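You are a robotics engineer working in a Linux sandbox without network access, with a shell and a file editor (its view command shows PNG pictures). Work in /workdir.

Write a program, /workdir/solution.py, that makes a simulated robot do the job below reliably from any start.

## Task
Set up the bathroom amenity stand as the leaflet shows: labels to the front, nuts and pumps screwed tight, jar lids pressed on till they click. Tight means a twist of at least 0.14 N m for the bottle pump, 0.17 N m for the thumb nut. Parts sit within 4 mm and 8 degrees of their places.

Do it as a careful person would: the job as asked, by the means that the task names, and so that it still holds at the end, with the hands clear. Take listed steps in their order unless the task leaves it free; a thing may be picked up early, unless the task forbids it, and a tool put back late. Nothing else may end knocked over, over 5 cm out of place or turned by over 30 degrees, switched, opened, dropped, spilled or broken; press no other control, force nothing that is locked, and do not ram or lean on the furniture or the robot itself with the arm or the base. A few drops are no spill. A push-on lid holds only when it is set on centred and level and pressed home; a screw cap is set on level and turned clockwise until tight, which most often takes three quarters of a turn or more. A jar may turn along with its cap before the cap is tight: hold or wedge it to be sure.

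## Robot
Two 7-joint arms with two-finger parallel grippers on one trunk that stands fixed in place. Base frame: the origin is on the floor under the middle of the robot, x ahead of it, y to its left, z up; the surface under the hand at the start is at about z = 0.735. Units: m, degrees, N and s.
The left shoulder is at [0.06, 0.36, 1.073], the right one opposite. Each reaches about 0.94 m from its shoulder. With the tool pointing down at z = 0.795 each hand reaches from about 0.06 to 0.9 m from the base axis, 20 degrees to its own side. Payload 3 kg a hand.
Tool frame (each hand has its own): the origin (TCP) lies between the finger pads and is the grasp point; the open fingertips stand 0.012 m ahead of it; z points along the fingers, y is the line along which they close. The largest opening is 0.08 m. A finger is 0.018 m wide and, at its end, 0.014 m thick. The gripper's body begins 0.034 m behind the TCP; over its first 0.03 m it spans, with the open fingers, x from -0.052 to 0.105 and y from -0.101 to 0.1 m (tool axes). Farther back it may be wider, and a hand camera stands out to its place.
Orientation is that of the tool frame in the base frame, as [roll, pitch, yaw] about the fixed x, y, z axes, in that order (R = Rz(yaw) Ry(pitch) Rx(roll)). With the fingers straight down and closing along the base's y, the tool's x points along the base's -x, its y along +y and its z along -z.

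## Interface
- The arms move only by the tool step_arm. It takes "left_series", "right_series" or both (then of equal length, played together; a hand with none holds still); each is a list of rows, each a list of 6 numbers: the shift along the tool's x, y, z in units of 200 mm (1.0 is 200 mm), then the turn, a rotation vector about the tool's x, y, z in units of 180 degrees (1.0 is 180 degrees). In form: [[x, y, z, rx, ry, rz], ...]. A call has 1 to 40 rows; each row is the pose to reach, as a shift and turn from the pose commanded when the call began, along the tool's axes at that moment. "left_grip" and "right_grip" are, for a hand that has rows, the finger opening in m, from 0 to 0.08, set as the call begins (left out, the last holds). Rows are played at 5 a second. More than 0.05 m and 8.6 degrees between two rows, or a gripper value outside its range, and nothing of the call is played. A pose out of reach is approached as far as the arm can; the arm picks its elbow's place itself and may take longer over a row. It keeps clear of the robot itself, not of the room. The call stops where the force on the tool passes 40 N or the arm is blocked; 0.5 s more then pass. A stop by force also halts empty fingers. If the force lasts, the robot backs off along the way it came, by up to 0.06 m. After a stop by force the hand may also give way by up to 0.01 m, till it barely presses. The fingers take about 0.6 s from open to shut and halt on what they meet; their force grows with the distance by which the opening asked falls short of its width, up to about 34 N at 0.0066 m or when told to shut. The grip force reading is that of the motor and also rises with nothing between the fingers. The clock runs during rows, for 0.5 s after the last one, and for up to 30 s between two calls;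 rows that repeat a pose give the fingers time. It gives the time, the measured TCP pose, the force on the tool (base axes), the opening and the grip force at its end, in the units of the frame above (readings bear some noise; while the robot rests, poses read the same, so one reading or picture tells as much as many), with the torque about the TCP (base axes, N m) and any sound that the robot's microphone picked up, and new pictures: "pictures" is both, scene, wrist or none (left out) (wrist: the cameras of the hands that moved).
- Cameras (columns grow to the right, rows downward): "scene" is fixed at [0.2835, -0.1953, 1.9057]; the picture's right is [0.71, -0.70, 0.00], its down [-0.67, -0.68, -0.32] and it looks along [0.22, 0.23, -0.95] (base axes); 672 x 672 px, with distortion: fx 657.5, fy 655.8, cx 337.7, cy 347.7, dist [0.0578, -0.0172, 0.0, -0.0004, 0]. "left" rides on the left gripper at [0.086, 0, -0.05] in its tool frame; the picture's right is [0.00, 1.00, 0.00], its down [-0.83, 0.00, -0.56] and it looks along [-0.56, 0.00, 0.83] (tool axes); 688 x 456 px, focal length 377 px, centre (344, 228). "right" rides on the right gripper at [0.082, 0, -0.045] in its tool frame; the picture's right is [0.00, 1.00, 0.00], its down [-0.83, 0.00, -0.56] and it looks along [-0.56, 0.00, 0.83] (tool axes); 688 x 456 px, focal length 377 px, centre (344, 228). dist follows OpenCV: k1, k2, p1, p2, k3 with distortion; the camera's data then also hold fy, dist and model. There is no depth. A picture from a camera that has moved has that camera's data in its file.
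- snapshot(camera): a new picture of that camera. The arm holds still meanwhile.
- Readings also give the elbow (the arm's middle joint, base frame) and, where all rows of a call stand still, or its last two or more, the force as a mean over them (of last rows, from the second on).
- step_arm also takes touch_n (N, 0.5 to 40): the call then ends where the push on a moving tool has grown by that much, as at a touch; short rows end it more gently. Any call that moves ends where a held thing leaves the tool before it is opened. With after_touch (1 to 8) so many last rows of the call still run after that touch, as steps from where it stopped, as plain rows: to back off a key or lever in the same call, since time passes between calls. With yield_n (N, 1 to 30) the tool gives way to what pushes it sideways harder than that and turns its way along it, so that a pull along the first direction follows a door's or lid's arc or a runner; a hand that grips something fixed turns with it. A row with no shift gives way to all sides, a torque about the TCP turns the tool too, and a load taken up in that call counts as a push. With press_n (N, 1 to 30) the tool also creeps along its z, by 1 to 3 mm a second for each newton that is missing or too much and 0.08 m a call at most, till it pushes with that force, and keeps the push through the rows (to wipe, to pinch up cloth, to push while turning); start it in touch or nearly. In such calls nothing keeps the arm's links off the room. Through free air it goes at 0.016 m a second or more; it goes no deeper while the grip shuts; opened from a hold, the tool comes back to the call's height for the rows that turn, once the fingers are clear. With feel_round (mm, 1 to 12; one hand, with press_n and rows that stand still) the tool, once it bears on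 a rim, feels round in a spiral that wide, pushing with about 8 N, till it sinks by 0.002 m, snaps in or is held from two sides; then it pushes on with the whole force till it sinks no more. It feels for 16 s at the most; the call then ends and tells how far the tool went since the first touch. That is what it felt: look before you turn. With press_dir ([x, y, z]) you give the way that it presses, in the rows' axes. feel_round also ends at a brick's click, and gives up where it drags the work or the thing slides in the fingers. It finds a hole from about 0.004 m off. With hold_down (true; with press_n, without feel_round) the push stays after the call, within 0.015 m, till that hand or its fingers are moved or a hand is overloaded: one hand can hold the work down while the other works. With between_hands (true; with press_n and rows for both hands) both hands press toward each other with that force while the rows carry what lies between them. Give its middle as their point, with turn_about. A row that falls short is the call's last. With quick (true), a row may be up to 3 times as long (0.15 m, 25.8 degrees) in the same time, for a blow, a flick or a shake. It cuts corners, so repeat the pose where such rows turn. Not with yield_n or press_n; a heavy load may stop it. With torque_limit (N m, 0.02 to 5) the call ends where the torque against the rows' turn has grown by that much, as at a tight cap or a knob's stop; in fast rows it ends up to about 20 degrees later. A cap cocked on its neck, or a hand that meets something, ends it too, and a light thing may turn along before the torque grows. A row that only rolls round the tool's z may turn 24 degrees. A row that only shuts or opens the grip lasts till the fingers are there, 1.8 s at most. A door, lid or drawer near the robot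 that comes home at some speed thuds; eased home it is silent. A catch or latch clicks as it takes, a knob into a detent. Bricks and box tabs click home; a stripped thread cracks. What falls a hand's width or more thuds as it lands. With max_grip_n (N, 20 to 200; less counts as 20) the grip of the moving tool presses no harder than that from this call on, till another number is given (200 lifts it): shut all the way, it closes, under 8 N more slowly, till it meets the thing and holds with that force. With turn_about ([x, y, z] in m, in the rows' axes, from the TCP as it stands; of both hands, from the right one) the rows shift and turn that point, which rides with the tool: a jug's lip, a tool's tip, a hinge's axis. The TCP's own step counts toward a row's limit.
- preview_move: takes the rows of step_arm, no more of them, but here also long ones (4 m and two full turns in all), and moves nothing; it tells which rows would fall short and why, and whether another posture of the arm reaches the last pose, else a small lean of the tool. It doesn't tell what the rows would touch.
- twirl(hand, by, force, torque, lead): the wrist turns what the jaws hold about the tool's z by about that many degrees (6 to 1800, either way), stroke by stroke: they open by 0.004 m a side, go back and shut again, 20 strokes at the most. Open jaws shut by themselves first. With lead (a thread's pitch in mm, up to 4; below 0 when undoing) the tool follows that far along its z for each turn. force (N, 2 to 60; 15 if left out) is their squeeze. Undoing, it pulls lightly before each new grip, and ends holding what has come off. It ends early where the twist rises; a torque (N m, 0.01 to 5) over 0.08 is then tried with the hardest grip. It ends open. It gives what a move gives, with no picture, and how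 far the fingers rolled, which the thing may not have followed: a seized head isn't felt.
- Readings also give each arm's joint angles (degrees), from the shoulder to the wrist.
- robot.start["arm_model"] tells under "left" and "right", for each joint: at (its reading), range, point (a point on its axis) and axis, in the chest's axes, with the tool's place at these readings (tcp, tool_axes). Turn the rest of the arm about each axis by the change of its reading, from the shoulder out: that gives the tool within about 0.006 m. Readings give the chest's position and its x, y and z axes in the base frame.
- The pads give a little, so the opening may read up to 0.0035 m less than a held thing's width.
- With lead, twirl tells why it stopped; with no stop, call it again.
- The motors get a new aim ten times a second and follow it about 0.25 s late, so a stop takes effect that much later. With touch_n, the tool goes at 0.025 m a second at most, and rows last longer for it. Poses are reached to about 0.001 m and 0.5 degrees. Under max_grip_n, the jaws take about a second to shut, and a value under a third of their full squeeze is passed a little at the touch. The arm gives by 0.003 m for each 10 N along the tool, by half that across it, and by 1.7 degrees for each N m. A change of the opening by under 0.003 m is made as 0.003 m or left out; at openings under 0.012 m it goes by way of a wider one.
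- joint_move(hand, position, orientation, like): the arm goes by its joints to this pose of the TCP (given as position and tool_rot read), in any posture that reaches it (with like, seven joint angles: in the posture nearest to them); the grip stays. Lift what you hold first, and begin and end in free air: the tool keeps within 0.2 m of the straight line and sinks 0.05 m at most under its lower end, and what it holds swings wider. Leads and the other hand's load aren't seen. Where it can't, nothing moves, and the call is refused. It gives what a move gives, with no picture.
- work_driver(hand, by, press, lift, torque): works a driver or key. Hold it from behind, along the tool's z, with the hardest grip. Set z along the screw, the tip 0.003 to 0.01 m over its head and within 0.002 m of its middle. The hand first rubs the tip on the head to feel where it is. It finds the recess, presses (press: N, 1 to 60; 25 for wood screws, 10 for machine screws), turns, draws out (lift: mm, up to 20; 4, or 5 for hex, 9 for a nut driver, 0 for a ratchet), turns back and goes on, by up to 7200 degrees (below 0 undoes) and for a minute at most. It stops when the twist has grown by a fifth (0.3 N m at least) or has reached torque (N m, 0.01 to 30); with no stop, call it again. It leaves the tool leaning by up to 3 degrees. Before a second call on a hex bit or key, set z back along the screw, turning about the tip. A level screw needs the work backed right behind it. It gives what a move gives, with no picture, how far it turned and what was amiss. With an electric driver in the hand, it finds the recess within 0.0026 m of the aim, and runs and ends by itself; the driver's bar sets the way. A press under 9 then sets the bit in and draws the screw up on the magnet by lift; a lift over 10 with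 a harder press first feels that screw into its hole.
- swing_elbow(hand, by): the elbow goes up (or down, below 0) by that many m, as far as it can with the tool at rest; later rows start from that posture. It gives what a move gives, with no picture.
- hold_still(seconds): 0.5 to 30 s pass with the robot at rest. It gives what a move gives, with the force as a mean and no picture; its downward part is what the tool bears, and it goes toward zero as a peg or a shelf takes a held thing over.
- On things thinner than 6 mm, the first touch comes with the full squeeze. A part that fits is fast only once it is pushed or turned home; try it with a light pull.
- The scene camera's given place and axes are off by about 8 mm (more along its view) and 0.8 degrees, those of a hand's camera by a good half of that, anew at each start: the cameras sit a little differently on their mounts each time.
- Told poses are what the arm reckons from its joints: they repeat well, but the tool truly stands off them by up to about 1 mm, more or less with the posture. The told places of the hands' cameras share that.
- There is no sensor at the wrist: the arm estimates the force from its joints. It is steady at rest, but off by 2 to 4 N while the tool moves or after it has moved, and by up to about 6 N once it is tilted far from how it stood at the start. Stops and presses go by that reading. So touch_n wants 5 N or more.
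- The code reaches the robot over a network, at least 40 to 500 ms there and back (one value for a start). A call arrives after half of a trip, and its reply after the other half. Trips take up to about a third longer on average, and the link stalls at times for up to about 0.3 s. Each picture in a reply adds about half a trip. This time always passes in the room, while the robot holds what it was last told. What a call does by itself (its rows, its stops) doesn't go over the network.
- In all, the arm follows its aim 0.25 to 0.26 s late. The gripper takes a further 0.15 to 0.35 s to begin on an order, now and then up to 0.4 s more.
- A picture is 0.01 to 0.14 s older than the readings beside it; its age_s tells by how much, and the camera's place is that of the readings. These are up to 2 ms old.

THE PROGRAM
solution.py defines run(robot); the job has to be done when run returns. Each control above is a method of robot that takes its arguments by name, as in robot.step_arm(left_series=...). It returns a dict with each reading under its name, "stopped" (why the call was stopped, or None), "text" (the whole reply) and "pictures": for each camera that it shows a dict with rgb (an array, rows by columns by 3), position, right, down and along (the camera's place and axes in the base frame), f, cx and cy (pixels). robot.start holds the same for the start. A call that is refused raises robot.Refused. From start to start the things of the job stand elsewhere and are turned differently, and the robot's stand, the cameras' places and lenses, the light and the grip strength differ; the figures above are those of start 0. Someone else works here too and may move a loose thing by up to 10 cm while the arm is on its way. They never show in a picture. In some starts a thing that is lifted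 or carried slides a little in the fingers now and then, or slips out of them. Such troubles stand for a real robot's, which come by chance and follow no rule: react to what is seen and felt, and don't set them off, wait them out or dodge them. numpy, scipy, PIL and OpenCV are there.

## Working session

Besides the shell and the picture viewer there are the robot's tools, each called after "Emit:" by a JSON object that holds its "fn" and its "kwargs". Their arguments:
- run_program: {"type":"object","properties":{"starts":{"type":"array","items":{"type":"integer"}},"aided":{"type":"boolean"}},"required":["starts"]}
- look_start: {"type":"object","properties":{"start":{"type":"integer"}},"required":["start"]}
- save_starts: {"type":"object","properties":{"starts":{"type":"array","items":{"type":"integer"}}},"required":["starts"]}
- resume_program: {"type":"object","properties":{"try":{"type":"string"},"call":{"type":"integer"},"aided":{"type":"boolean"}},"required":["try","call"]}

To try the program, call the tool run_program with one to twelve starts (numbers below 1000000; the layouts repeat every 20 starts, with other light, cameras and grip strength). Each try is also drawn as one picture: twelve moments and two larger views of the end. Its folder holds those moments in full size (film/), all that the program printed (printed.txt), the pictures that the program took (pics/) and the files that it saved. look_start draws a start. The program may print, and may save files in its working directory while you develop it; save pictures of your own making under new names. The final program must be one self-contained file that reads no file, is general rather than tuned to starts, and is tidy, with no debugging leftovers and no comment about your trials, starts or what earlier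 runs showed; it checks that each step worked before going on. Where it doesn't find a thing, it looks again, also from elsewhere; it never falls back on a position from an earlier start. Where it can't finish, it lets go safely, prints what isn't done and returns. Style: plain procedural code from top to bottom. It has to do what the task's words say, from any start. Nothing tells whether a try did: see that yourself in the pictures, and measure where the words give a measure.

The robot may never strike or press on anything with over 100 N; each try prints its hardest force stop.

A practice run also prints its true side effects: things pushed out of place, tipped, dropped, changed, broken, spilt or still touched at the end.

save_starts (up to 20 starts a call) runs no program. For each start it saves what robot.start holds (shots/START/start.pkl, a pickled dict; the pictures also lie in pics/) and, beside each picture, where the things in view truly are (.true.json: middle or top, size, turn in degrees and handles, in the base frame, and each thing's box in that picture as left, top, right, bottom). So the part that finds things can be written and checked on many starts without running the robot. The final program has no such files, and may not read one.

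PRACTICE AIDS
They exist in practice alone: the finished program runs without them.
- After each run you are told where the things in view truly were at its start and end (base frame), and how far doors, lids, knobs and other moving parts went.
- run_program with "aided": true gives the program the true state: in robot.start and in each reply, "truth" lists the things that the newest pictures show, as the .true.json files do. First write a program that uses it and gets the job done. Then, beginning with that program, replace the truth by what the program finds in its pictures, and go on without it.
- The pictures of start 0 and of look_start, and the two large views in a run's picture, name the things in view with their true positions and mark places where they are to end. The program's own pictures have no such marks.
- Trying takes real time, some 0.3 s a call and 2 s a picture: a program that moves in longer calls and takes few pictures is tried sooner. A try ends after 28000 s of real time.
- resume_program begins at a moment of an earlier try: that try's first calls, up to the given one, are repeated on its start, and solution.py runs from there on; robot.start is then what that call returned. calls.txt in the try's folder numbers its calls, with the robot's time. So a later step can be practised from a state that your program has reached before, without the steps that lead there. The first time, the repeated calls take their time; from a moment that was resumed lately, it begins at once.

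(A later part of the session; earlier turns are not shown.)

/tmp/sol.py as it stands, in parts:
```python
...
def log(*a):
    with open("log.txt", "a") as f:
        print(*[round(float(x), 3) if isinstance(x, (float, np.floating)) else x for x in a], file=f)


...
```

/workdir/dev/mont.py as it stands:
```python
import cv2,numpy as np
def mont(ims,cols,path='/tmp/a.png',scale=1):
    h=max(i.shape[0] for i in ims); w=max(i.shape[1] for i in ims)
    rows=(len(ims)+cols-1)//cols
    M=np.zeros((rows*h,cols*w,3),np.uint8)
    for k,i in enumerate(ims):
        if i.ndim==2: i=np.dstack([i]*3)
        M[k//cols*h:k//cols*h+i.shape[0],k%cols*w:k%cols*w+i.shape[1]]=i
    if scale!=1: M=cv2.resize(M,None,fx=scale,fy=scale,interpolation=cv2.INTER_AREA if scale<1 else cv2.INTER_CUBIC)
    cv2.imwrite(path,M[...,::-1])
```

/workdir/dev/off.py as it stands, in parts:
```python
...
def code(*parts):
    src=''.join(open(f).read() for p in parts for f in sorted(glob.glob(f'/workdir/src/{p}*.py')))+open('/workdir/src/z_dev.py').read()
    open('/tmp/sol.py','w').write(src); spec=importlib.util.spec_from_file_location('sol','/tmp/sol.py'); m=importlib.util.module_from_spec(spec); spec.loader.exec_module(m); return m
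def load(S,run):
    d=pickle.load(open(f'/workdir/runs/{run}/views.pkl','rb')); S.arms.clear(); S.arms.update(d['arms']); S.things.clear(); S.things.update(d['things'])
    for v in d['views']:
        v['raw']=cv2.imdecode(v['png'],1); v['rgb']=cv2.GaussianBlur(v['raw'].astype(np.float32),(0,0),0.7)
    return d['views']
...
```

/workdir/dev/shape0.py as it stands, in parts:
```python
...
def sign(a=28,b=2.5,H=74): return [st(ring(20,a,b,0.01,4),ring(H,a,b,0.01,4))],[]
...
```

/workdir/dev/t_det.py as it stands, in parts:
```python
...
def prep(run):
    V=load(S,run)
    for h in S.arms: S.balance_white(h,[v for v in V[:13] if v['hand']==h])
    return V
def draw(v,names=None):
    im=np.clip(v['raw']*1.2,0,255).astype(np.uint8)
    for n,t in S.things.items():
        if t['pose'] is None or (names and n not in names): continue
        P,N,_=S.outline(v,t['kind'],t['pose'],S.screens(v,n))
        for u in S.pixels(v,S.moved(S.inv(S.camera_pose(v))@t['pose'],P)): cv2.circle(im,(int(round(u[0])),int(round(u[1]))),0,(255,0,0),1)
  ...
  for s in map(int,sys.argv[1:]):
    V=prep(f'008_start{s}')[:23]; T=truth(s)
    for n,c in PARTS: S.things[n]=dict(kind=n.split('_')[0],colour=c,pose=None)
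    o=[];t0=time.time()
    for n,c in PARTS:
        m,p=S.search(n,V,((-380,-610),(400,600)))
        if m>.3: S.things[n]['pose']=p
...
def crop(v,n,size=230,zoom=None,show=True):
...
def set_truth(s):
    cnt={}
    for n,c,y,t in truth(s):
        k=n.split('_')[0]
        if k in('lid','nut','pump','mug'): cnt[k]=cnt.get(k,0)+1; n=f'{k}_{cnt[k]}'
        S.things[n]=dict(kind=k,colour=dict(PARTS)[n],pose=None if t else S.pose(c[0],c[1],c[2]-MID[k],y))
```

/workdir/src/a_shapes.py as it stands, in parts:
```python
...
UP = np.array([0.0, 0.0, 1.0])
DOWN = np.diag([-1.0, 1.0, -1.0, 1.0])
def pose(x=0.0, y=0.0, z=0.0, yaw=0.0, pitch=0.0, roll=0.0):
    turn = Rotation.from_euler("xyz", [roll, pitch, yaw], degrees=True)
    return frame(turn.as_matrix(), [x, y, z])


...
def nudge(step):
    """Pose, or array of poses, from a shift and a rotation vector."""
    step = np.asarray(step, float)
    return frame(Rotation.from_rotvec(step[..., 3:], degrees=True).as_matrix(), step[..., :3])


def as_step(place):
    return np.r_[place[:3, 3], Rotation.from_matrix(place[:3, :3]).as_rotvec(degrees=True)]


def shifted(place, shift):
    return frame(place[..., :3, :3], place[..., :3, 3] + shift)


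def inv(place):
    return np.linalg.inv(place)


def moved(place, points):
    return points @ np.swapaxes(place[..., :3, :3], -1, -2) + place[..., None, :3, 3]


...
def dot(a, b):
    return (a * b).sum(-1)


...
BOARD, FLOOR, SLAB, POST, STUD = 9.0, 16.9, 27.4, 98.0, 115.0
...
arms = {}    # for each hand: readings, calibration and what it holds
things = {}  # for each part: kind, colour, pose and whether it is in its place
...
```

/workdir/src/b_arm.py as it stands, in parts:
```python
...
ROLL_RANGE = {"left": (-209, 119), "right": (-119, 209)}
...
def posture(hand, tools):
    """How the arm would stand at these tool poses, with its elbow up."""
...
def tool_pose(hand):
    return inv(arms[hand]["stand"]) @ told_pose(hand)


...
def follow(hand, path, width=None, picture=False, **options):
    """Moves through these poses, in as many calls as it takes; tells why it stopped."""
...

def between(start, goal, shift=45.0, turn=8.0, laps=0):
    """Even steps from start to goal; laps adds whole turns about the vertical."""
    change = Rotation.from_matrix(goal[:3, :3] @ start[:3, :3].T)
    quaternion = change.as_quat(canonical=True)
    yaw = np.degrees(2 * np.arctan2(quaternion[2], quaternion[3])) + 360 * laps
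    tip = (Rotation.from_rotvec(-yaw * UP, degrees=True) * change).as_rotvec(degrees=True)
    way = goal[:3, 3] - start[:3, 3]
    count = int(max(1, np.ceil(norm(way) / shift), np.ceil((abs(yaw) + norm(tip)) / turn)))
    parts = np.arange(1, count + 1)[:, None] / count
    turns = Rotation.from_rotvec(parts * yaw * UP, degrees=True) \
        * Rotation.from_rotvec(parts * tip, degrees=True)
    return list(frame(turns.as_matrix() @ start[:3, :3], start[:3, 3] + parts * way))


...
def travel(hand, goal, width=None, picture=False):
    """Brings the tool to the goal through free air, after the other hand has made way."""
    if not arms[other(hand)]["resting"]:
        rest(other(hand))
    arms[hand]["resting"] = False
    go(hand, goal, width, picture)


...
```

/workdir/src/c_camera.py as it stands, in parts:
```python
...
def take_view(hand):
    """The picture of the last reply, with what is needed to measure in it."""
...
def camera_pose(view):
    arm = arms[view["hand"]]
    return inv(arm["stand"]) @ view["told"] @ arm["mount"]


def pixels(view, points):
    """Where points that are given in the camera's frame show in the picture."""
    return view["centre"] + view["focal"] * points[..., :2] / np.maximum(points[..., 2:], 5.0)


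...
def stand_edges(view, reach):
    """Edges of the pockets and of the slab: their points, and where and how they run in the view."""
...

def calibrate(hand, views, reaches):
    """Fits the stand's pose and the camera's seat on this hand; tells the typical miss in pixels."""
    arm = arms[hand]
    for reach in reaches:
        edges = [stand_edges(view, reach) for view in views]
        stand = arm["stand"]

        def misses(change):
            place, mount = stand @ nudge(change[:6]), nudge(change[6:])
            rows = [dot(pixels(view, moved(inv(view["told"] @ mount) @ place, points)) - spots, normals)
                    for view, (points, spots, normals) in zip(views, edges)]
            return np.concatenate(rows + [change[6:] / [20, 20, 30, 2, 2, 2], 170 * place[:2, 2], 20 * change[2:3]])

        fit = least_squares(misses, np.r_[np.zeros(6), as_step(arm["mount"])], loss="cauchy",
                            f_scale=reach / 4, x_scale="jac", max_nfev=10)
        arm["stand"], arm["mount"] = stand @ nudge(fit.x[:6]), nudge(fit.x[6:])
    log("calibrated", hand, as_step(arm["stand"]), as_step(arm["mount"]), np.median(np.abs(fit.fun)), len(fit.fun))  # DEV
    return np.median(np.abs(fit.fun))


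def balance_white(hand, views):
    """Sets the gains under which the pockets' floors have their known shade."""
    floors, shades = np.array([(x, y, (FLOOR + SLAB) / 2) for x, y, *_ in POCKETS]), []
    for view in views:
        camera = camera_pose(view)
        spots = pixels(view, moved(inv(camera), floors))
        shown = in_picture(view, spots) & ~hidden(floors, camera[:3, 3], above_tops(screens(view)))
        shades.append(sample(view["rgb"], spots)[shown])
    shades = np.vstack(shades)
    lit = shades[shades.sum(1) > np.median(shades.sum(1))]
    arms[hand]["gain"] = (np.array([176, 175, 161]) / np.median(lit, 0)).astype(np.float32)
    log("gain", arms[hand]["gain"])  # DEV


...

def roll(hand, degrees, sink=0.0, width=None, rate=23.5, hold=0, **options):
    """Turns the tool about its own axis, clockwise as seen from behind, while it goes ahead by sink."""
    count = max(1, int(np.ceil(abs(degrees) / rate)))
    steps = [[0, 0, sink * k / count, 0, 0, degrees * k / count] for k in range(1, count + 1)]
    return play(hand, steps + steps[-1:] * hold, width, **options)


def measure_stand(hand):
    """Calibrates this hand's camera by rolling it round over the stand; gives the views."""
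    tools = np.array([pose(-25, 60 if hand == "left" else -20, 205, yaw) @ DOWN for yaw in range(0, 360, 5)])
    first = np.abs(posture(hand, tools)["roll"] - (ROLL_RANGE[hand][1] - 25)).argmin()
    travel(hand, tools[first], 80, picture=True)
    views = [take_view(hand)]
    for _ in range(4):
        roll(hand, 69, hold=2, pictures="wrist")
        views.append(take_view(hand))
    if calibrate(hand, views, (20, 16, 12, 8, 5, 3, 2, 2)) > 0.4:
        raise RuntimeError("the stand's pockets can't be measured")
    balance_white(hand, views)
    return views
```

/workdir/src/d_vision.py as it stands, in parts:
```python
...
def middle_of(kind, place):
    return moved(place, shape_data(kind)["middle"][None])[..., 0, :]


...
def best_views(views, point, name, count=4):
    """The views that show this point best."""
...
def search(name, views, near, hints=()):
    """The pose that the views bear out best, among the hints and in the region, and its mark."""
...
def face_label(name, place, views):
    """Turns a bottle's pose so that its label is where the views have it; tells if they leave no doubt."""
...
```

```bash
cd /workdir; python3 - <<'E'
import re
p='src/c_camera.py'; s=open(p).read()
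a=s.index('def calibrate('); b=s.index('def balance_white')
s=s[:a]+'''def calibrate(hand, views, reaches):
    """Fits the stand's pose and the camera's seat on this hand; tells the typical miss in pixels."""
    arm = arms[hand]
    for reach in reaches:
        edges = [stand_edges(view, reach) for view in views]
        stand = arm["stand"]

        def misses(change):
            place, mount = stand @ nudge(change[:6]), nudge(change[6:])
            rows = [dot(pixels(view, moved(inv(view["told"] @ mount) @ place, points)) - spots, normals)
                    for view, (points, spots, normals) in zip(views, edges)]
            rows = np.concatenate(rows) * 4 / reach
            return np.r_[np.sign(rows) * np.sqrt(np.log1p(rows ** 2)), change[6:] / [5, 5, 8, 0.4, 0.4, 0.4],
                         400 * place[:2, 2], 30 * change[2]]

        fit = least_squares(misses, np.r_[np.zeros(6), as_step(arm["mount"])], x_scale="jac", max_nfev=10)
        arm["stand"], arm["mount"] = stand @ nudge(fit.x[:6]), nudge(fit.x[6:])
    log("calibrated", hand, as_step(arm["stand"]), as_step(arm["mount"]), np.median(np.abs(fit.fun)), len(fit.fun))  # DEV
    return np.median(np.abs(fit.fun)) * reaches[-1] / 4


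'''+s[b:]
open(p,'w').write(s)
E
cat > dev/t_cal.py <<'E'
from off import *
S=code('a','b','c','d'); S.log=lambda *a:None
from scipy.optimize import least_squares
np.set_printoptions(precision=2,suppress=True,linewidth=200)
def drift(v,n=6):
    base=v['told'].copy()
    for reach in (6,4,2,2):
        P,U,N=S.stand_edges(v,reach)
        if len(P)<30: return None,len(P)
        cam=S.camera_pose(v); tool=S.inv(S.arms[v['hand']]['stand'])@v['tool']; A=S.pose(*tool[:3,3])
        def f(c):
            c=np.r_[c,np.zeros(6-n)]
            return S.dot(S.pixels(v,S.moved(S.inv(A@S.nudge(c)@S.inv(A)@cam),P))-U,N)
        r=least_squares(f,np.zeros(n),loss='cauchy',f_scale=reach/4)
        st=S.arms[v['hand']]['stand']; v['told']=st@A@S.nudge(np.r_[r.x,np.zeros(6-n)])@S.inv(A)@S.inv(st)@v['told']
    D=S.inv(st)@v['told']@S.inv(base)@st; v['told']=base
    return S.as_step(S.inv(A)@D@A),len(P),np.median(abs(r.fun))
for s in (101,103,108,116):
    V=load(S,f'009_start{s}'); S.things.clear()
    T0=np.array([o['centre'] for f in sorted(glob.glob(f'/workdir/shots/{s%20}/pics/*.true.json')) for o in json.load(open(f))['things'] if o['name']=='locking bar'][0])*1e3-[155,0,0]
    for h in('left','right'):
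        W=[v for v in V if v['hand']==h]
        if h=='left': W=W[1:]
        S.arms[h]['stand']=S.pose(T0[0]+3,T0[1]-3,735,1); S.arms[h]['mount']=np.eye(4)
        tag=W[15:]
        use=W[:5]+[tag[0],tag[-1]]
        e=S.calibrate(h,use,(20,16,12,8,5,3,2,2))
        print(s,h,S.as_step(S.arms[h]['stand'])-np.r_[T0[:2],735,0,0,0],S.as_step(S.arms[h]['mount']),round(e,2))
        for v in W[:5:2]+tag:
            t=S.inv(S.arms[h]['stand'])@v['tool']
            print('    ',t[:3,3].round(),t[:3,2],*drift(v),drift(v,3)[0][:3] if drift(v,3)[0] is not None else '')
E
cd dev; OMP_NUM_THREADS=1 python3 t_cal.py
```

```text
101 left [ 0.94 -0.85  0.   -0.09 -0.03 -0.13] [ 5.54 -0.62  1.66  0.17  0.09  0.43] 0.2
     [-30.  56. 206.] [-0.  0. -1.] [ 0.23  0.    0.13 -0.04  0.1   0.03] 207 0.11316956831018285 [-0.1  -0.08  0.  ]
     [-31.  57. 205.] [ 0.  0. -1.] [-0.45 -0.02 -0.32 -0.02 -0.08  0.01] 253 0.14306167783998697 [-0.17 -0.08 -0.21]
     [-31.  56. 205.] [-0.    0.01 -1.  ] [-0.88 -0.14 -0.06  0.05 -0.25 -0.07] 192 0.15318524918118082 [-0.    0.    0.07]
     [-48. 130. 170.] [-0. -0. -1.] [ 0.1  -0.17 -0.11  0.08  0.01  0.01] 208 0.20084777906280452 [ 0.13  0.07 -0.3 ]
     [  3. -59. 170.] [ 0.26 -0.3  -0.92] [-0.33 -0.19 -0.14 -0.06  0.02 -0.09] 83 0.09894649997263269 [-0.48 -0.3   0.  ]
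     [-45. 100. 168.] [-0.    0.34 -0.94] [ 0.43 -0.41  0.13  0.1   0.05 -0.04] 190 0.13787967939607182 [ 0.29 -0.17 -0.04]
     [-119.   -2.  150.] [-0.  0. -1.] [-0.19  0.01  0.19 -0.01 -0.01  0.03] 241 0.1185884112976362 [-0.16  0.03  0.21]
101 right [ 0.05 -1.07 -0.   -0.    0.1   0.01] [  0.     3.2  -10.44  -0.09  -0.07  -0.05] 0.19
     [-30. -23. 204.] [ 0. -0. -1.] [-0.93  0.02 -0.33  0.01 -0.24  0.01] 210 0.13183231143987295 [-0.13  0.05 -0.31]
     [-31. -24. 205.] [ 0.  0. -1.] [ 0.11  0.3   0.1  -0.07  0.04 -0.04] 241 0.16508868926820128 [ 0.04  0.1  -0.12]
     [-30. -24. 204.] [ 0. -0. -1.] [ 0.28 -0.14 -0.07 -0.    0.03  0.02] 183 0.11859921950116421 [ 0.16 -0.16 -0.1 ]
     [ -45. -130.  166.] [ 0.01 -0.   -1.  ] [-0.14  0.01  0.73 -0.13  0.1  -0.02] 194 0.12643158995860865 [-0.31 -0.33  0.31]
     [  0.  60. 167.] [ 0.26  0.31 -0.92] [ 0.   -0.11 -0.46  0.07  0.05  0.01] 137 0.07867861799407332 [-0.21  0.06 -0.37]
     [  29. -100.  176.] [-0.  0. -1.] [-0.46 -0.26  0.16  0.01 -0.17  0.02] 108 0.1510440200542157 [ 0.04 -0.26 -0.  ]
     [ -45. -100.  167.] [ 0.   -0.35 -0.94] [-0.25 -0.12  0.48 -0.06 -0.02  0.03] 155 0.16690520405733592 [-0.21 -0.29  0.37]
     [-120.   -0.  148.] [-0.  0. -1.] [-0.41 -0.2   0.34  0.01  0.02  0.  ] 245 0.08328758553723403 [-0.44 -0.14  0.29]
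103 left [-0.12 -0.35 -0.   -0.09  0.14 -0.07] [-5.12 -2.81  0.85  0.2  -0.32  0.47] 0.18
     [-26.  69. 206.] [ 0.  0. -1.] [ 0.11  0.32  0.17 -0.11  0.11  0.02] 198 0.0827861592180644 [-0.2  -0.03 -0.  ]
     [-26.  68. 206.] [ 0.01 -0.   -1.  ] [-0.14 -0.39  0.01  0.06 -0.03  0.02] 263 0.10402873875214057 [ 0.03 -0.23 -0.13]
     [-26.  69. 206.] [ 0.  0. -1.] [-0.56  0.03  0.05 -0.   -0.26 -0.02] 207 0.1256063482412768 [0.3  0.06 0.03]
     [-45. 130. 173.] [-0. -0. -1.] [ 0.17 -0.19  0.34  0.11  0.11  0.01] 219 0.14803156650369848 [-0.02  0.07 -0.05]
     [ -0. -60. 171.] [ 0.26 -0.31 -0.92] [-0.32 -0.35  0.02 -0.08  0.08 -0.04] 85 0.14838459950857047 [-0.65 -0.57  0.13]
     [-45. 100. 172.] [ 0.    0.34 -0.94] [ 0.01 -0.48  0.22  0.14 -0.08 -0.  ] 206 0.1476621944933879 [ 0.25 -0.1   0.12]
     [-120.    1.  152.] [ 0. -0. -1.] [-0.39 -0.    0.29 -0.05  0.01  0.03] 250 0.1537121426066415 [-0.42 -0.14  0.26]
103 right [ 0.39 -0.48 -0.01  0.01  0.05  0.09] [ 2.7  -0.91 -7.68  0.06 -0.4   0.26] 0.17
     [-26. -11. 205.] [ 0.01 -0.   -1.  ] [-0.26 -0.14 -0.16 -0.01 -0.05  0.01] 219 0.13267936680115094 [-0.09 -0.16 -0.16]
     [-26. -11. 205.] [ 0.01  0.   -1.  ] [ 0.06  0.06  0.11 -0.03  0.   -0.04] 238 0.09830344747487751 [ 0.1  -0.05  0.02]
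     [-26. -12. 205.] [ 0.01  0.   -1.  ] [ 0.25 -0.01 -0.12  0.05  0.07 -0.  ] 216 0.10358055371895092 [ 0.04  0.13 -0.24]
     [ -66. -125.  170.] [-0.01 -0.   -1.  ] [-0.28  0.48  0.53 -0.19  0.03 -0.02] 186 0.15399616427225418 [-0.28 -0.14  0.16]
     [ 11.  55. 171.] [ 0.31  0.27 -0.91] [-0.18  0.27 -0.29  0.08 -0.04  0.05] 140 0.14802270461081296 [-0.15  0.46 -0.19]
     [-59. -96. 170.] [-0.06 -0.33 -0.94] [ 0.75  0.19  1.07 -0.16  0.18 -0.02] 155 0.1300492691180799 [ 0.28 -0.26  0.66]
     [-117.   15.  149.] [ 0.01 -0.01 -1.  ] [-0.19 -0.22 -0.03  0.02 -0.05  0.01] 242 0.1430834052733022 [-0.1  -0.13  0.07]
108 left [ 2.16  0.55 -0.    0.07 -0.09  0.2 ] [ 0.05  6.41  0.51  0.23 -0.35  0.16] 0.17
     [-34.  66. 204.] [ 0.  0. -1.] [ 0.33 -0.06  0.13  0.02  0.12  0.03] 186 0.12110476807028897 [-0.06  0.06  0.01]
     [-33.  67. 205.] [-0.  0. -1.] [ 0.26 -0.01  0.11  0.01  0.06 -0.  ] 252 0.15095541696810397 [0.07 0.01 0.06]
     [-34.  66. 205.] [-0. -0. -1.] [-0.1  -0.31  0.13  0.08 -0.12 -0.04] 154 0.13884220297479993 [ 0.35 -0.02  0.24]
     [-45. 129. 170.] [ 0. -0. -1.] [ 0.   -0.09  0.45  0.08  0.1  -0.  ] 212 0.18255309755936178 [-0.17  0.06  0.1 ]
     [  0. -60. 169.] [ 0.26 -0.31 -0.91] [ 0.42  0.74 -0.1  -0.01  0.   -0.06] 80 0.11354193438631505 [ 0.37  0.74 -0.05]
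     [-46. 101. 170.] [-0.    0.34 -0.94] [ 0.41 -0.02  0.74  0.06  0.21 -0.01] 188 0.1499057620939263 [-0.18  0.11  0.47]
     [-121.    0.  149.] [ 0.  0. -1.] [ 0.03 -0.   -0.3   0.   -0.04  0.02] 239 0.11010815418104314 [ 0.12  0.04 -0.22]
108 right [ 2.37  0.55 -0.    0.19 -0.15 -0.65] [ 1.91 -2.58 -1.4  -0.12 -0.34  0.53] 0.24
     [-33. -15. 205.] [-0.01 -0.   -1.  ] [ 0.01 -0.01 -0.26  0.03  0.08 -0.01] 200 0.10241597418738133 [-0.27  0.12 -0.27]
     [-34. -14. 205.] [-0.01 -0.   -1.  ] [ 0.03 -0.1  -0.42  0.04  0.03 -0.05] 228 0.0949195364080326 [-0.05 -0.01 -0.32]
     [-33. -15. 205.] [-0.01 -0.01 -1.  ] [0.3  0.04 0.03 0.03 0.04 0.01] 192 0.10504589292118902 [ 0.17  0.11 -0.04]
     [ -58. -128.  169.] [ 0.   -0.01 -1.  ] [-0.99  0.15  1.34 -0.22 -0.09 -0.08] 181 0.1499459147834977 [-0.6  -0.62  1.03]
     [  8.  55. 169.] [ 0.29  0.28 -0.91] [ 1.6  -1.05  0.8  -0.15 -0.43 -0.09] 136 0.11836489946677475 [ 2.91 -1.49  0.66]
     [-55. -98. 170.] [-0.04 -0.34 -0.94] [-0.2   0.05  1.97 -0.14  0.25 -0.13] 153 0.1567411894391901 [-0.78 -0.43  1.62]
     [-118.    9.  148.] [-0. -0. -1.] [ 0.87  0.62  0.78 -0.01 -0.21 -0.03] 237 0.1302486337744012 [1.3  0.53 1.17]
116 left [ 1.94  0.1   0.    0.04 -0.05  0.01] [-2.09  1.58  3.19  0.11  0.39  0.07] 0.16
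     [-35.  59. 205.] [ 0. -0. -1.] [ 0.24 -0.15  0.24  0.03  0.07 -0.01] 204 0.09234942774784444 [-0.03 -0.04  0.21]
     [-35.  59. 204.] [-0. -0. -1.] [ 0.31  0.05 -0.09 -0.03  0.08  0.01] 251 0.113691742877026 [ 0.03 -0.05 -0.06]
     [-35.  58. 204.] [ 0. -0. -1.] [-0.07 -0.51  0.17  0.14 -0.07 -0.04] 201 0.11043176642229112 [0.2  0.04 0.19]
     [-34. 131. 170.] [ 0.  0. -1.] [-0.07 -0.09  0.45  0.12  0.02  0.01] 215 0.15990570810830815 [-0.06  0.24  0.16]
     [-18. -63. 170.] [ 0.21 -0.35 -0.91] [-0.12  0.36 -0.63 -0.06  0.05 -0.04] 84 0.14378343262394616 [-0.33  0.2  -0.56]
     [-38. 102. 170.] [ 0.05  0.34 -0.94] [ 0.31 -0.05  0.83  0.09  0.22 -0.02] 201 0.1487259355253609 [-0.33  0.19  0.58]
     [-129.   14.  149.] [ 0.  0. -1.] [-0.22 -0.11 -0.17 -0.01 -0.02  0.03] 234 0.15591626103447115 [-0.18 -0.1  -0.12]
116 right [ 2.35  0.39  0.    0.1  -0.11  0.02] [-0.94  1.61 -0.65  0.61 -0.22 -0.22] 0.16
     [-37. -21. 205.] [-0.  0. -1.] [ 0.11 -0.04  0.03  0.02 -0.   -0.02] 191 0.09283809910795084 [0.11 0.02 0.01]
     [-37. -21. 206.] [-0.  0. -1.] [ 0.06 -0.01 -0.04  0.02  0.02 -0.01] 232 0.09595751455863416 [-0.01  0.04 -0.01]
     [-37. -21. 206.] [-0.    0.01 -1.  ] [ 0.03 -0.26  0.39  0.06  0.04  0.03] 195 0.10665211268934618 [-0.07 -0.08  0.27]
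     [ -43. -130.  170.] [ 0.01 -0.   -1.  ] [ 0.04  0.19  0.5  -0.14  0.08 -0.03] 194 0.21955452599442798 [-0.08 -0.21  0.07]
     [ -2.  61. 170.] [ 0.25  0.31 -0.92] [-0.11 -0.07 -0.25  0.04  0.02  0.04] 133 0.13287075030785148 [-0.21  0.04 -0.21]
     [ -42. -100.  170.] [ 0.01 -0.34 -0.94] [ 0.37 -0.25  0.5   0.03  0.13 -0.01] 150 0.16569756358048965 [ 0.02 -0.17  0.48]
     [-121.   -2.  150.] [-0.  0. -1.] [-0.31 -0.12 -0.19  0.02 -0.06  0.02] 252 0.1814222164242061 [-0.2  -0.   -0.06]
```

```bash
cd /workdir; python3 - <<'E'
p='src/c_camera.py'; s=open(p).read()
a=s.index('def calibrate('); b=s.index('def balance_white')
s=s[:a]+'''def calibrate(hand, views, reaches):
    """Fits the stand's pose and the camera's seat on this hand; tells the typical miss in pixels."""
    arm = arms[hand]
    for reach in reaches:
        edges, stand = [stand_edges(view, reach) for view in views], arm["stand"]

        def misses(change):
            place, mount = stand @ nudge(change[:6]), nudge(change[6:])
            return np.concatenate([
                dot(pixels(view, moved(inv(view["told"] @ mount) @ place, points)) - spots, normals)
                for view, (points, spots, normals) in zip(views, edges)])

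        def doubts(change):
            level = (stand @ nudge(change[:6]))[:2, 2]
            return np.r_[change[6:] / [5, 5, 8, 0.4, 0.4, 0.4], 400 * level, 30 * change[2]]

        best = np.r_[np.zeros(6), as_step(arm["mount"])]
        for scale in (reach, reach / 3, reach / 5):
            weight = 1 / np.hypot(misses(best), scale)
            best = least_squares(lambda change: np.r_[weight * misses(change), doubts(change)], best,
                                 method="lm").x
        arm["stand"], arm["mount"] = stand @ nudge(best[:6]), nudge(best[6:])
    log("calibrated", hand, as_step(arm["stand"]), as_step(arm["mount"]), np.median(np.abs(misses(best))))  # DEV
    return np.median(np.abs(misses(best)))


'''+s[b:]
a=s.index('def roll(hand'); b=s.index('def measure_stand')
rollsrc=s[a:b]
s=s[:a]+'''def measure_stand(hand):
    """Calibrates this hand's camera on the stand's pockets, seen from all sides; gives the views."""
    side, views = 1 if hand == "left" else -1, []
    tools = np.array([pose(-60, 110 * side, 205, yaw) @ DOWN for yaw in range(0, 360, 5)])
    first = 5 * np.abs(posture(hand, tools)["roll"] - (ROLL_RANGE[hand][1] - 40)).argmin()
    for turn, (x, y) in enumerate(((-60, 110), (0, 90), (-80, 20), (0, -40), (-60, -50))):
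        travel(hand, pose(x, y * side, 205, first - 62 * turn) @ DOWN, 80, picture=True)
        views.append(take_view(hand))
    if calibrate(hand, views, (20, 16, 12, 8, 5, 3, 2, 2)) > 0.4:
        raise RuntimeError("the stand's pockets can't be measured")
    balance_white(hand, views)
    return views


def feel_height(hand, views):
    """Touches the bare middle of the stand and corrects the calibration by what is felt."""
    above = pose(0, 90 if hand == "left" else -10, SLAB + 32) @ DOWN
    travel(hand, shifted(above, 70 * UP), 0)
    follow(hand, between(tool_pose(hand), above, 20) + [above] * 2)
    if follow(hand, between(above, shifted(above, -36 * UP), 1.3), touch_n=6):
        rise = tool_pose(hand)[2, 3] - SLAB - 14
        log("height", rise)  # DEV
        if abs(rise) > 0.7:
            arms[hand]["stand"] = shifted(arms[hand]["stand"], rise * UP)
            calibrate(hand, views, (12, 6, 3, 2))
    follow(hand, between(tool_pose(hand), shifted(above, 70 * UP), 20))

'''
open(p,'w').write(s)
p='src/b_arm.py'; s=open(p).read()
s=s.replace('def between(start',rollsrc+'def between(start',1)
open(p,'w').write(s)
E
cd dev; sed -i 's/^        for v in W\[:5:2\]+tag:/        for v in tag[:2]*(s==108):/' t_cal.py; time OMP_NUM_THREADS=1 python3 t_cal.py
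```

```text
101 left [ 0.94 -0.85  0.   -0.09 -0.03 -0.13] [ 5.53 -0.63  1.67  0.17  0.09  0.43] 0.21
101 right [ 0.06 -1.07 -0.    0.    0.09  0.01] [  0.     3.2  -10.45  -0.09  -0.07  -0.05] 0.2
103 left [-0.13 -0.35 -0.   -0.09  0.13 -0.06] [-5.11 -2.8   0.84  0.2  -0.32  0.47] 0.18
103 right [ 0.39 -0.48 -0.01  0.01  0.04  0.1 ] [ 2.7  -0.92 -7.68  0.05 -0.4   0.26] 0.18
108 left [ 2.16  0.54 -0.    0.07 -0.09  0.21] [ 0.05  6.41  0.5   0.23 -0.35  0.16] 0.18
     [-45. 129. 170.] [ 0. -0. -1.] [ 0.   -0.09  0.43  0.08  0.09  0.  ] 212 0.18285691662113318 [-0.16  0.06  0.09]
     [  0. -60. 169.] [ 0.26 -0.31 -0.91] [ 0.44  0.73 -0.11 -0.01 -0.   -0.06] 80 0.11281908303540077 [ 0.39  0.73 -0.06]
108 right [ 2.35  0.6  -0.    0.19 -0.18 -0.6 ] [ 1.73 -2.57 -1.46 -0.12 -0.29  0.49] 0.26
     [ -58. -128.  169.] [ 0.   -0.01 -1.  ] [-0.95  0.22  1.26 -0.24 -0.11 -0.09] 181 0.1520854561740532 [-0.5  -0.62  0.93]
     [  8.  55. 169.] [ 0.29  0.28 -0.91] [ 1.42 -0.9   0.76 -0.15 -0.45 -0.11] 136 0.11934948310007704 [ 2.8  -1.36  0.62]
116 left [ 1.94  0.09  0.    0.04 -0.04  0.01] [-2.08  1.59  3.19  0.11  0.38  0.07] 0.16
116 right [ 2.35  0.39  0.    0.1  -0.1   0.02] [-0.94  1.6  -0.65  0.6  -0.22 -0.22] 0.17
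real	0m5.536s
user	0m5.207s
sys	0m0.328s
```

```bash
cd /workdir; f=$(ls runs/009_start108/pics/*right*.json | tail -1); cat $f | tr -d '\n ' | cut -c1-600; echo; cat > dev/t_cal2.py <<'E'
from off import *
S=code('a','b','c','d'); S.log=lambda *a:None
from scipy.optimize import least_squares
np.set_printoptions(precision=3,suppress=True,linewidth=200)
for s in (101,103,108,116):
    V=load(S,f'009_start{s}'); S.things.clear()
    T0=np.array([o['centre'] for f in sorted(glob.glob(f'/workdir/shots/{s%20}/pics/*.true.json')) for o in json.load(open(f))['things'] if o['name']=='locking bar'][0])*1e3-[155,0,0]
    for h in('left','right'):
        W=[v for v in V if v['hand']==h]
        if h=='left': W=W[1:]
        S.arms[h]['stand']=S.pose(T0[0]+3,T0[1]-3,735,1); S.arms[h]['mount']=np.eye(4)
        use=W[:5]+W[15:]
        e=S.calibrate(h,use,(20,16,12,8,5,3,2,2)); A=S.arms[h]
        E=[S.stand_edges(v,3) for v in use]
        def f(c,n):
            c=np.r_[c,np.zeros(16-len(c))]; out=[]
            for v,(P,U,N) in zip(use,E):
                L=S.moved(S.inv(v['told']@S.nudge(c[6:12]))@A['stand']@S.nudge(c[:6]),P); q=L[:,:2]/L[:,2:]
                out.append(S.dot(v['centre']+c[14:16]+v['focal']*(1+c[12]/100)*q*(1+c[13]/100*S.dot(q,q))[:,None]-U,N))
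            return np.concatenate(out)
        for n in(12,14):
            r=least_squares(f,np.r_[np.zeros(6),S.as_step(A['mount']),np.zeros(n-12)],args=(n,),loss='cauchy',f_scale=.4,x_scale='jac')
            print(s,h,W[0]['focal'],S.as_step(A['stand']@S.nudge(r.x[:6]))-np.r_[T0[:2],735,0,0,0],r.x[6:],round(np.median(abs(r.fun)),3))
E
cd dev; OMP_NUM_THREADS=1 python3 t_cal2.py
```

```text
{"position":[0.4337,-0.0999,0.9334],"right":[0.1156,0.9933,0.0012],"down":[0.8203,-0.0961,0.5639],"along":[0.5602,-0.0642,-0.8259],"f":376.7,"cx":344.0,"cy":228.0,"age_s":0.028}

101 left 376.7 [ 1.048 -0.754  0.275 -0.084 -0.025 -0.013] [ 5.327 -0.388  1.417  0.189  0.16   0.342] 0.214
101 left 376.7 [ 1.044 -0.753  0.295 -0.092 -0.023 -0.014] [ 5.318 -0.378  1.794  0.192  0.162  0.342 -0.103 -0.169] 0.21
101 right 376.7 [ 0.076 -1.025  0.501  0.006  0.088  0.003] [  0.17    3.404 -10.86   -0.101  -0.098  -0.051] 0.197
101 right 376.7 [ 0.078 -1.021  0.696  0.01   0.084  0.007] [ 0.201  3.591 -9.925 -0.081 -0.104 -0.051 -0.363 -0.219] 0.189
103 left 376.7 [ 0.049 -0.222 -0.005 -0.072  0.161  0.081] [-5.505 -2.69   0.899  0.218 -0.211  0.356] 0.211
103 left 376.7 [ 0.048 -0.223 -0.002 -0.071  0.161  0.081] [-5.502 -2.695  0.87   0.217 -0.211  0.356  0.013 -0.004] 0.211
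103 right 376.7 [ 0.409 -0.572 -0.259  0.022  0.033 -0.02 ] [ 2.904 -1.259 -7.536  0.013 -0.467  0.352] 0.199
103 right 376.7 [ 0.409 -0.572 -0.272  0.022  0.033 -0.02 ] [ 2.907 -1.282 -7.581  0.009 -0.468  0.352  0.026 -0.009] 0.199
108 left 376.7 [ 2.014  0.457  0.55   0.035 -0.098  0.088] [ 0.438  6.559  0.017  0.196 -0.449  0.238] 0.204
108 left 376.7 [ 2.026  0.464  0.599  0.029 -0.099  0.097] [ 0.401  6.718  0.852  0.23  -0.441  0.231 -0.332 -0.082] 0.193
108 right 376.7 [ 2.344  0.63   1.976  0.193 -0.174 -0.549] [ 1.742 -1.493 -3.039 -0.128 -0.284  0.447] 0.276
108 right 376.7 [ 2.345  0.627  1.973  0.191 -0.171 -0.555] [ 1.77  -1.584 -3.42  -0.149 -0.291  0.451  0.165 -0.016] 0.276
116 left 376.7 [ 1.971  0.058  1.011  0.018 -0.097  0.013] [-2.199  1.872  2.348  0.055  0.401  0.073] 0.176
116 left 376.7 [ 1.971  0.057  1.067  0.001 -0.108  0.015] [-2.242  1.885  2.804  0.055  0.411  0.072 -0.158 -0.171] 0.174
116 right 376.7 [ 2.37   0.365  0.284  0.112 -0.132 -0.02 ] [-0.823  1.574 -0.924  0.568 -0.249 -0.19 ] 0.165
116 right 376.7 [ 2.371  0.366  0.384  0.111 -0.133 -0.019] [-0.839  1.715 -0.538  0.589 -0.246 -0.19  -0.19  -0.009] 0.163
```

```bash
cd /workdir; python3 - <<'E'
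p='dev/off.py'; s=open(p).read()
s=s.replace("v['raw']=cv2.imdecode","v.setdefault('load',(None,None)); v['raw']=cv2.imdecode")
open(p,'w').write(s)
p='dev/t_det.py'; s=open(p).read()
s=s.replace("S=code('a','b','c','d')","S=code('a','b','c','d'); S.log=lambda *a:None")
s=s.replace("""    for h in S.arms: S.balance_white(h,[v for v in V[:13] if v['hand']==h])
""","""    for h in S.arms:
        S.arms[h].setdefault('gain',np.ones(3,np.float32))
        if run<'009': S.balance_white(h,[v for v in V[:13] if v['hand']==h])
        elif run<'010':
            W=[v for v in V[1:] if v['hand']==h]; S.arms[h]['stand']=S.pose(*S.arms[h]['stand'][:2,3],735); S.arms[h]['mount']=np.eye(4)
            S.calibrate(h,W[:5]+W[15:],(20,16,12,8,5,3,2,2))
""")
s=s.replace("V=prep(f'008_start{s}')[:23]","V=prep(glob.glob(f'/workdir/runs/00[89]_start{s}')[-1].split('/')[-1]); V=V[:23] if len(V)<30 else V")
s=s.replace("colour=c,pose=None)","colour=c,pose=None,base=None)").replace("pose=None if t else","base=None,pose=None if t else")
s=s.replace("m,p=S.search(n,V,((-380,-610),(400,600)))","""k=n.split('_')[0]; H={'bar':[S.pose(155,0,21)],'sign':[S.pose(35,-405,9,90)],'pump':[S.pose(145,y,90) for y in (261,323,385)]}.get(k,[])
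        m,p=S.search(n,V,((-380,-610),(400,600)),H)
        if k=='bottle' and p is not None:
            p,sure=S.face_label(n,p,S.best_views(V,S.middle_of(k,p),n,8)); o.append('sure' if sure else 'UNSURE')""")
open(p,'w').write(s)
E
cd dev; (OMP_NUM_THREADS=1 python3 t_det.py 100 102 105 106 101 103 > /tmp/d1.txt 2>&1 &  OMP_NUM_THREADS=1 python3 t_det.py 107 110 111 113 116 > /tmp/d2.txt 2>&1; wait); cat /tmp/d1.txt /tmp/d2.txt
```

```text
100 61 UNSURE; bottle_o 0.88; sure; bottle_g 0.97; sure; bottle_p 0.78; jar_p 0.85; jar_b 0.83; soap 1.03; sign 1.03; lid_1 0.73 BAD(d5 t175/0 y-60 at [ -62. -245.   22.]); lid_2 0.68 BAD(d7 t155/0 y-24 at [ -63. -320.   24.]); nut_1 0.99; nut_2 0.96; pump_1 0.88; pump_2 0.71; pump_3 0.70; bar 0.84; mug_1 0.95; mug_2 0.91; dish 0.78
102 62 sure; bottle_o 0.98; sure; bottle_g 0.90; sure; bottle_p 0.96; jar_p 0.83; jar_b 0.77; soap 1.09; sign 1.05; lid_1 0.68 BAD(d7 t156/0 y-14 at [ -62. -320.   24.]); lid_2 0.54 BAD(d18 t180/0 y-132 at [ -54. -229.   23.]); nut_1 1.01; nut_2 0.89; pump_1 0.74; pump_2 0.74; pump_3 0.73; bar 0.90; mug_1 0.88; mug_2 0.97; dish 0.85
105 62 sure; bottle_o 0.72; sure; bottle_g 0.92; sure; bottle_p 0.87; jar_p 0.90; jar_b 0.77; soap 1.11; sign 1.03; lid_1 0.60 BAD(d5 t174/0 y88 at [ -61. -245.   23.]); lid_2 0.57 BAD(d13 t158/0 y17 at [ -66. -330.   23.]); nut_1 0.94; nut_2 0.91; pump_1 0.79; pump_2 0.67; pump_3 0.64; bar 0.80; mug_1 0.94; mug_2 0.94; dish 0.89 BAD(d1 t180/0 y-0 at [-56. 265.  21.])
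106 63 sure; bottle_o 0.87; sure; bottle_g 0.77; sure; bottle_p 0.80; jar_p 0.75; jar_b 0.70; soap 1.04; sign 1.04; lid_1 0.62 BAD(d7 t156/0 y-105 at [ -60. -318.   24.]); lid_2 0.57 BAD(d7 t156/0 y-148 at [ -59. -245.   25.]); nut_1 0.86; nut_2 0.82; pump_1 0.76; pump_2 0.81; pump_3 0.64; bar 0.89; mug_1 0.86; mug_2 0.80; dish 0.91 BAD(d1 t180/0 y0 at [-56. 243.  21.])
101 80 sure; bottle_o 0.92; sure; bottle_g 0.94; sure; bottle_p 0.84; jar_p 0.99; jar_b 0.91; soap 1.05; sign 0.98; lid_1 0.76 BAD(d5 t175/0 y-18 at [ -61. -244.   23.]); lid_2 0.58 BAD(d5 t178/0 y41 at [ -61. -320.   23.]); nut_1 0.88; nut_2 1.03; pump_1 0.75; pump_2 0.73; pump_3 0.67; bar 0.93; mug_1 0.92; mug_2 1.01; dish 0.92
103 77 sure; bottle_o 0.95; sure; bottle_g 0.97; sure; bottle_p 0.90; jar_p 1.00; jar_b 0.85; soap 1.05; sign 1.07; lid_1 0.77 BAD(d6 t178/0 y-15 at [ -61. -245.   23.]); lid_2 0.69 BAD(d5 t176/0 y49 at [ -61. -320.   23.]); nut_1 0.85; nut_2 0.85; pump_1 0.79; pump_2 0.78; pump_3 0.69; bar 0.93; mug_1 0.96; mug_2 0.91; dish 0.71
107 64 sure; bottle_o 0.98; sure; bottle_g 0.89; sure; bottle_p 0.88; jar_p 0.85; jar_b 0.80; soap 1.04; sign 0.97; lid_1 0.62 BAD(d4 t173/0 y-50 at [ -62. -245.   21.]); lid_2 0.61 BAD(d8 t155/0 y-13 at [ -63. -318.   25.]); nut_1 0.94; nut_2 0.83; pump_1 0.76; pump_2 0.71; pump_3 0.71; bar 0.94; mug_1 0.78; mug_2 0.81; dish 0.79 BAD(d2 t167/13 y0 at [-133.   68.   19.])
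110 65 sure; bottle_o 0.90; sure; bottle_g 0.92; sure; bottle_p 0.80; jar_p 0.82; jar_b 0.74; soap 0.98; sign 0.98; lid_1 0.70 BAD(d6 t159/0 y136 at [ -59. -323.   23.]); lid_2 0.58 BAD(d5 t176/0 y-17 at [ -61. -246.   22.]); nut_1 1.00; nut_2 0.93; pump_1 0.77; pump_2 0.77; pump_3 0.69; bar 0.82; mug_1 0.91; mug_2 0.87; dish 0.82
111 60 sure; bottle_o 0.94; sure; bottle_g 0.92; sure; bottle_p 0.78; jar_p 0.78; jar_b 0.76; soap 1.05; sign 0.92; lid_1 0.62 BAD(d5 t158/0 y-39 at [ -61. -323.   22.]); lid_2 0.56 BAD(d5 t173/0 y25 at [ -61. -245.   23.]); nut_1 0.95; nut_2 0.96; pump_1 0.77; pump_2 0.71; pump_3 0.70; bar 0.92; mug_1 0.90; mug_2 0.98; dish 0.79 BAD(d2 t180/7 y-179 at [-152.  254.   18.])
113 60 sure; bottle_o 0.91; sure; bottle_g 0.83; sure; bottle_p 0.94; jar_p 0.87; jar_b 0.79; soap 1.00; sign 1.07; lid_1 0.69 BAD(d6 t155/0 y-28 at [ -63. -319.   23.]); lid_2 0.57 BAD(d23 t179/0 y75 at [ -49. -226.   22.]); nut_1 0.95; nut_2 0.92; pump_1 0.85; pump_2 0.82; pump_3 0.77; bar 0.96; mug_1 0.85; mug_2 0.86; dish 0.79
116 72 sure; bottle_o 0.97; sure; bottle_g 0.92; sure; bottle_p 0.84; jar_p 1.04; jar_b 0.96; soap 1.02; sign 1.04; lid_1 0.86 BAD(d5 t175/0 y-73 at [ -61. -245.   23.]); lid_2 0.74 BAD(d5 t171/0 y-137 at [ -61. -320.   23.]); nut_1 0.86; nut_2 0.92; pump_1 0.86; pump_2 0.78; pump_3 0.74; bar 0.88; mug_1 1.00; mug_2 1.00; dish 0.76 BAD(d396 t180/0 y-0 at [ -45. -131.   20.])
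```

```bash
cd /workdir/dev; cat > /tmp/v.py <<'E'
import sys; sys.path.insert(0,'/workdir/dev')
from t_det import *
V=prep('009_start116'); set_truth(116)
ims=[]
for n in ('lid_1','lid_2'):
    t=S.things[n]; t['pose']=S.shifted(t['pose'],[-1.5,0,0])
    for v in S.best_views(V,S.middle_of('lid',t['pose']),n,5): ims.append(crop(v,n,size=300))
mont(ims,5)
E
cat mont.py; python3 /tmp/v.py
```

```text
import cv2,numpy as np
def mont(ims,cols,path='/tmp/a.png',scale=1):
    h=max(i.shape[0] for i in ims); w=max(i.shape[1] for i in ims)
    rows=(len(ims)+cols-1)//cols
    M=np.zeros((rows*h,cols*w,3),np.uint8)
    for k,i in enumerate(ims):
        if i.ndim==2: i=np.dstack([i]*3)
        M[k//cols*h:k//cols*h+i.shape[0],k%cols*w:k%cols*w+i.shape[1]]=i
    if scale!=1: M=cv2.resize(M,None,fx=scale,fy=scale,interpolation=cv2.INTER_AREA if scale<1 else cv2.INTER_CUBIC)
    cv2.imwrite(path,M[...,::-1])
```

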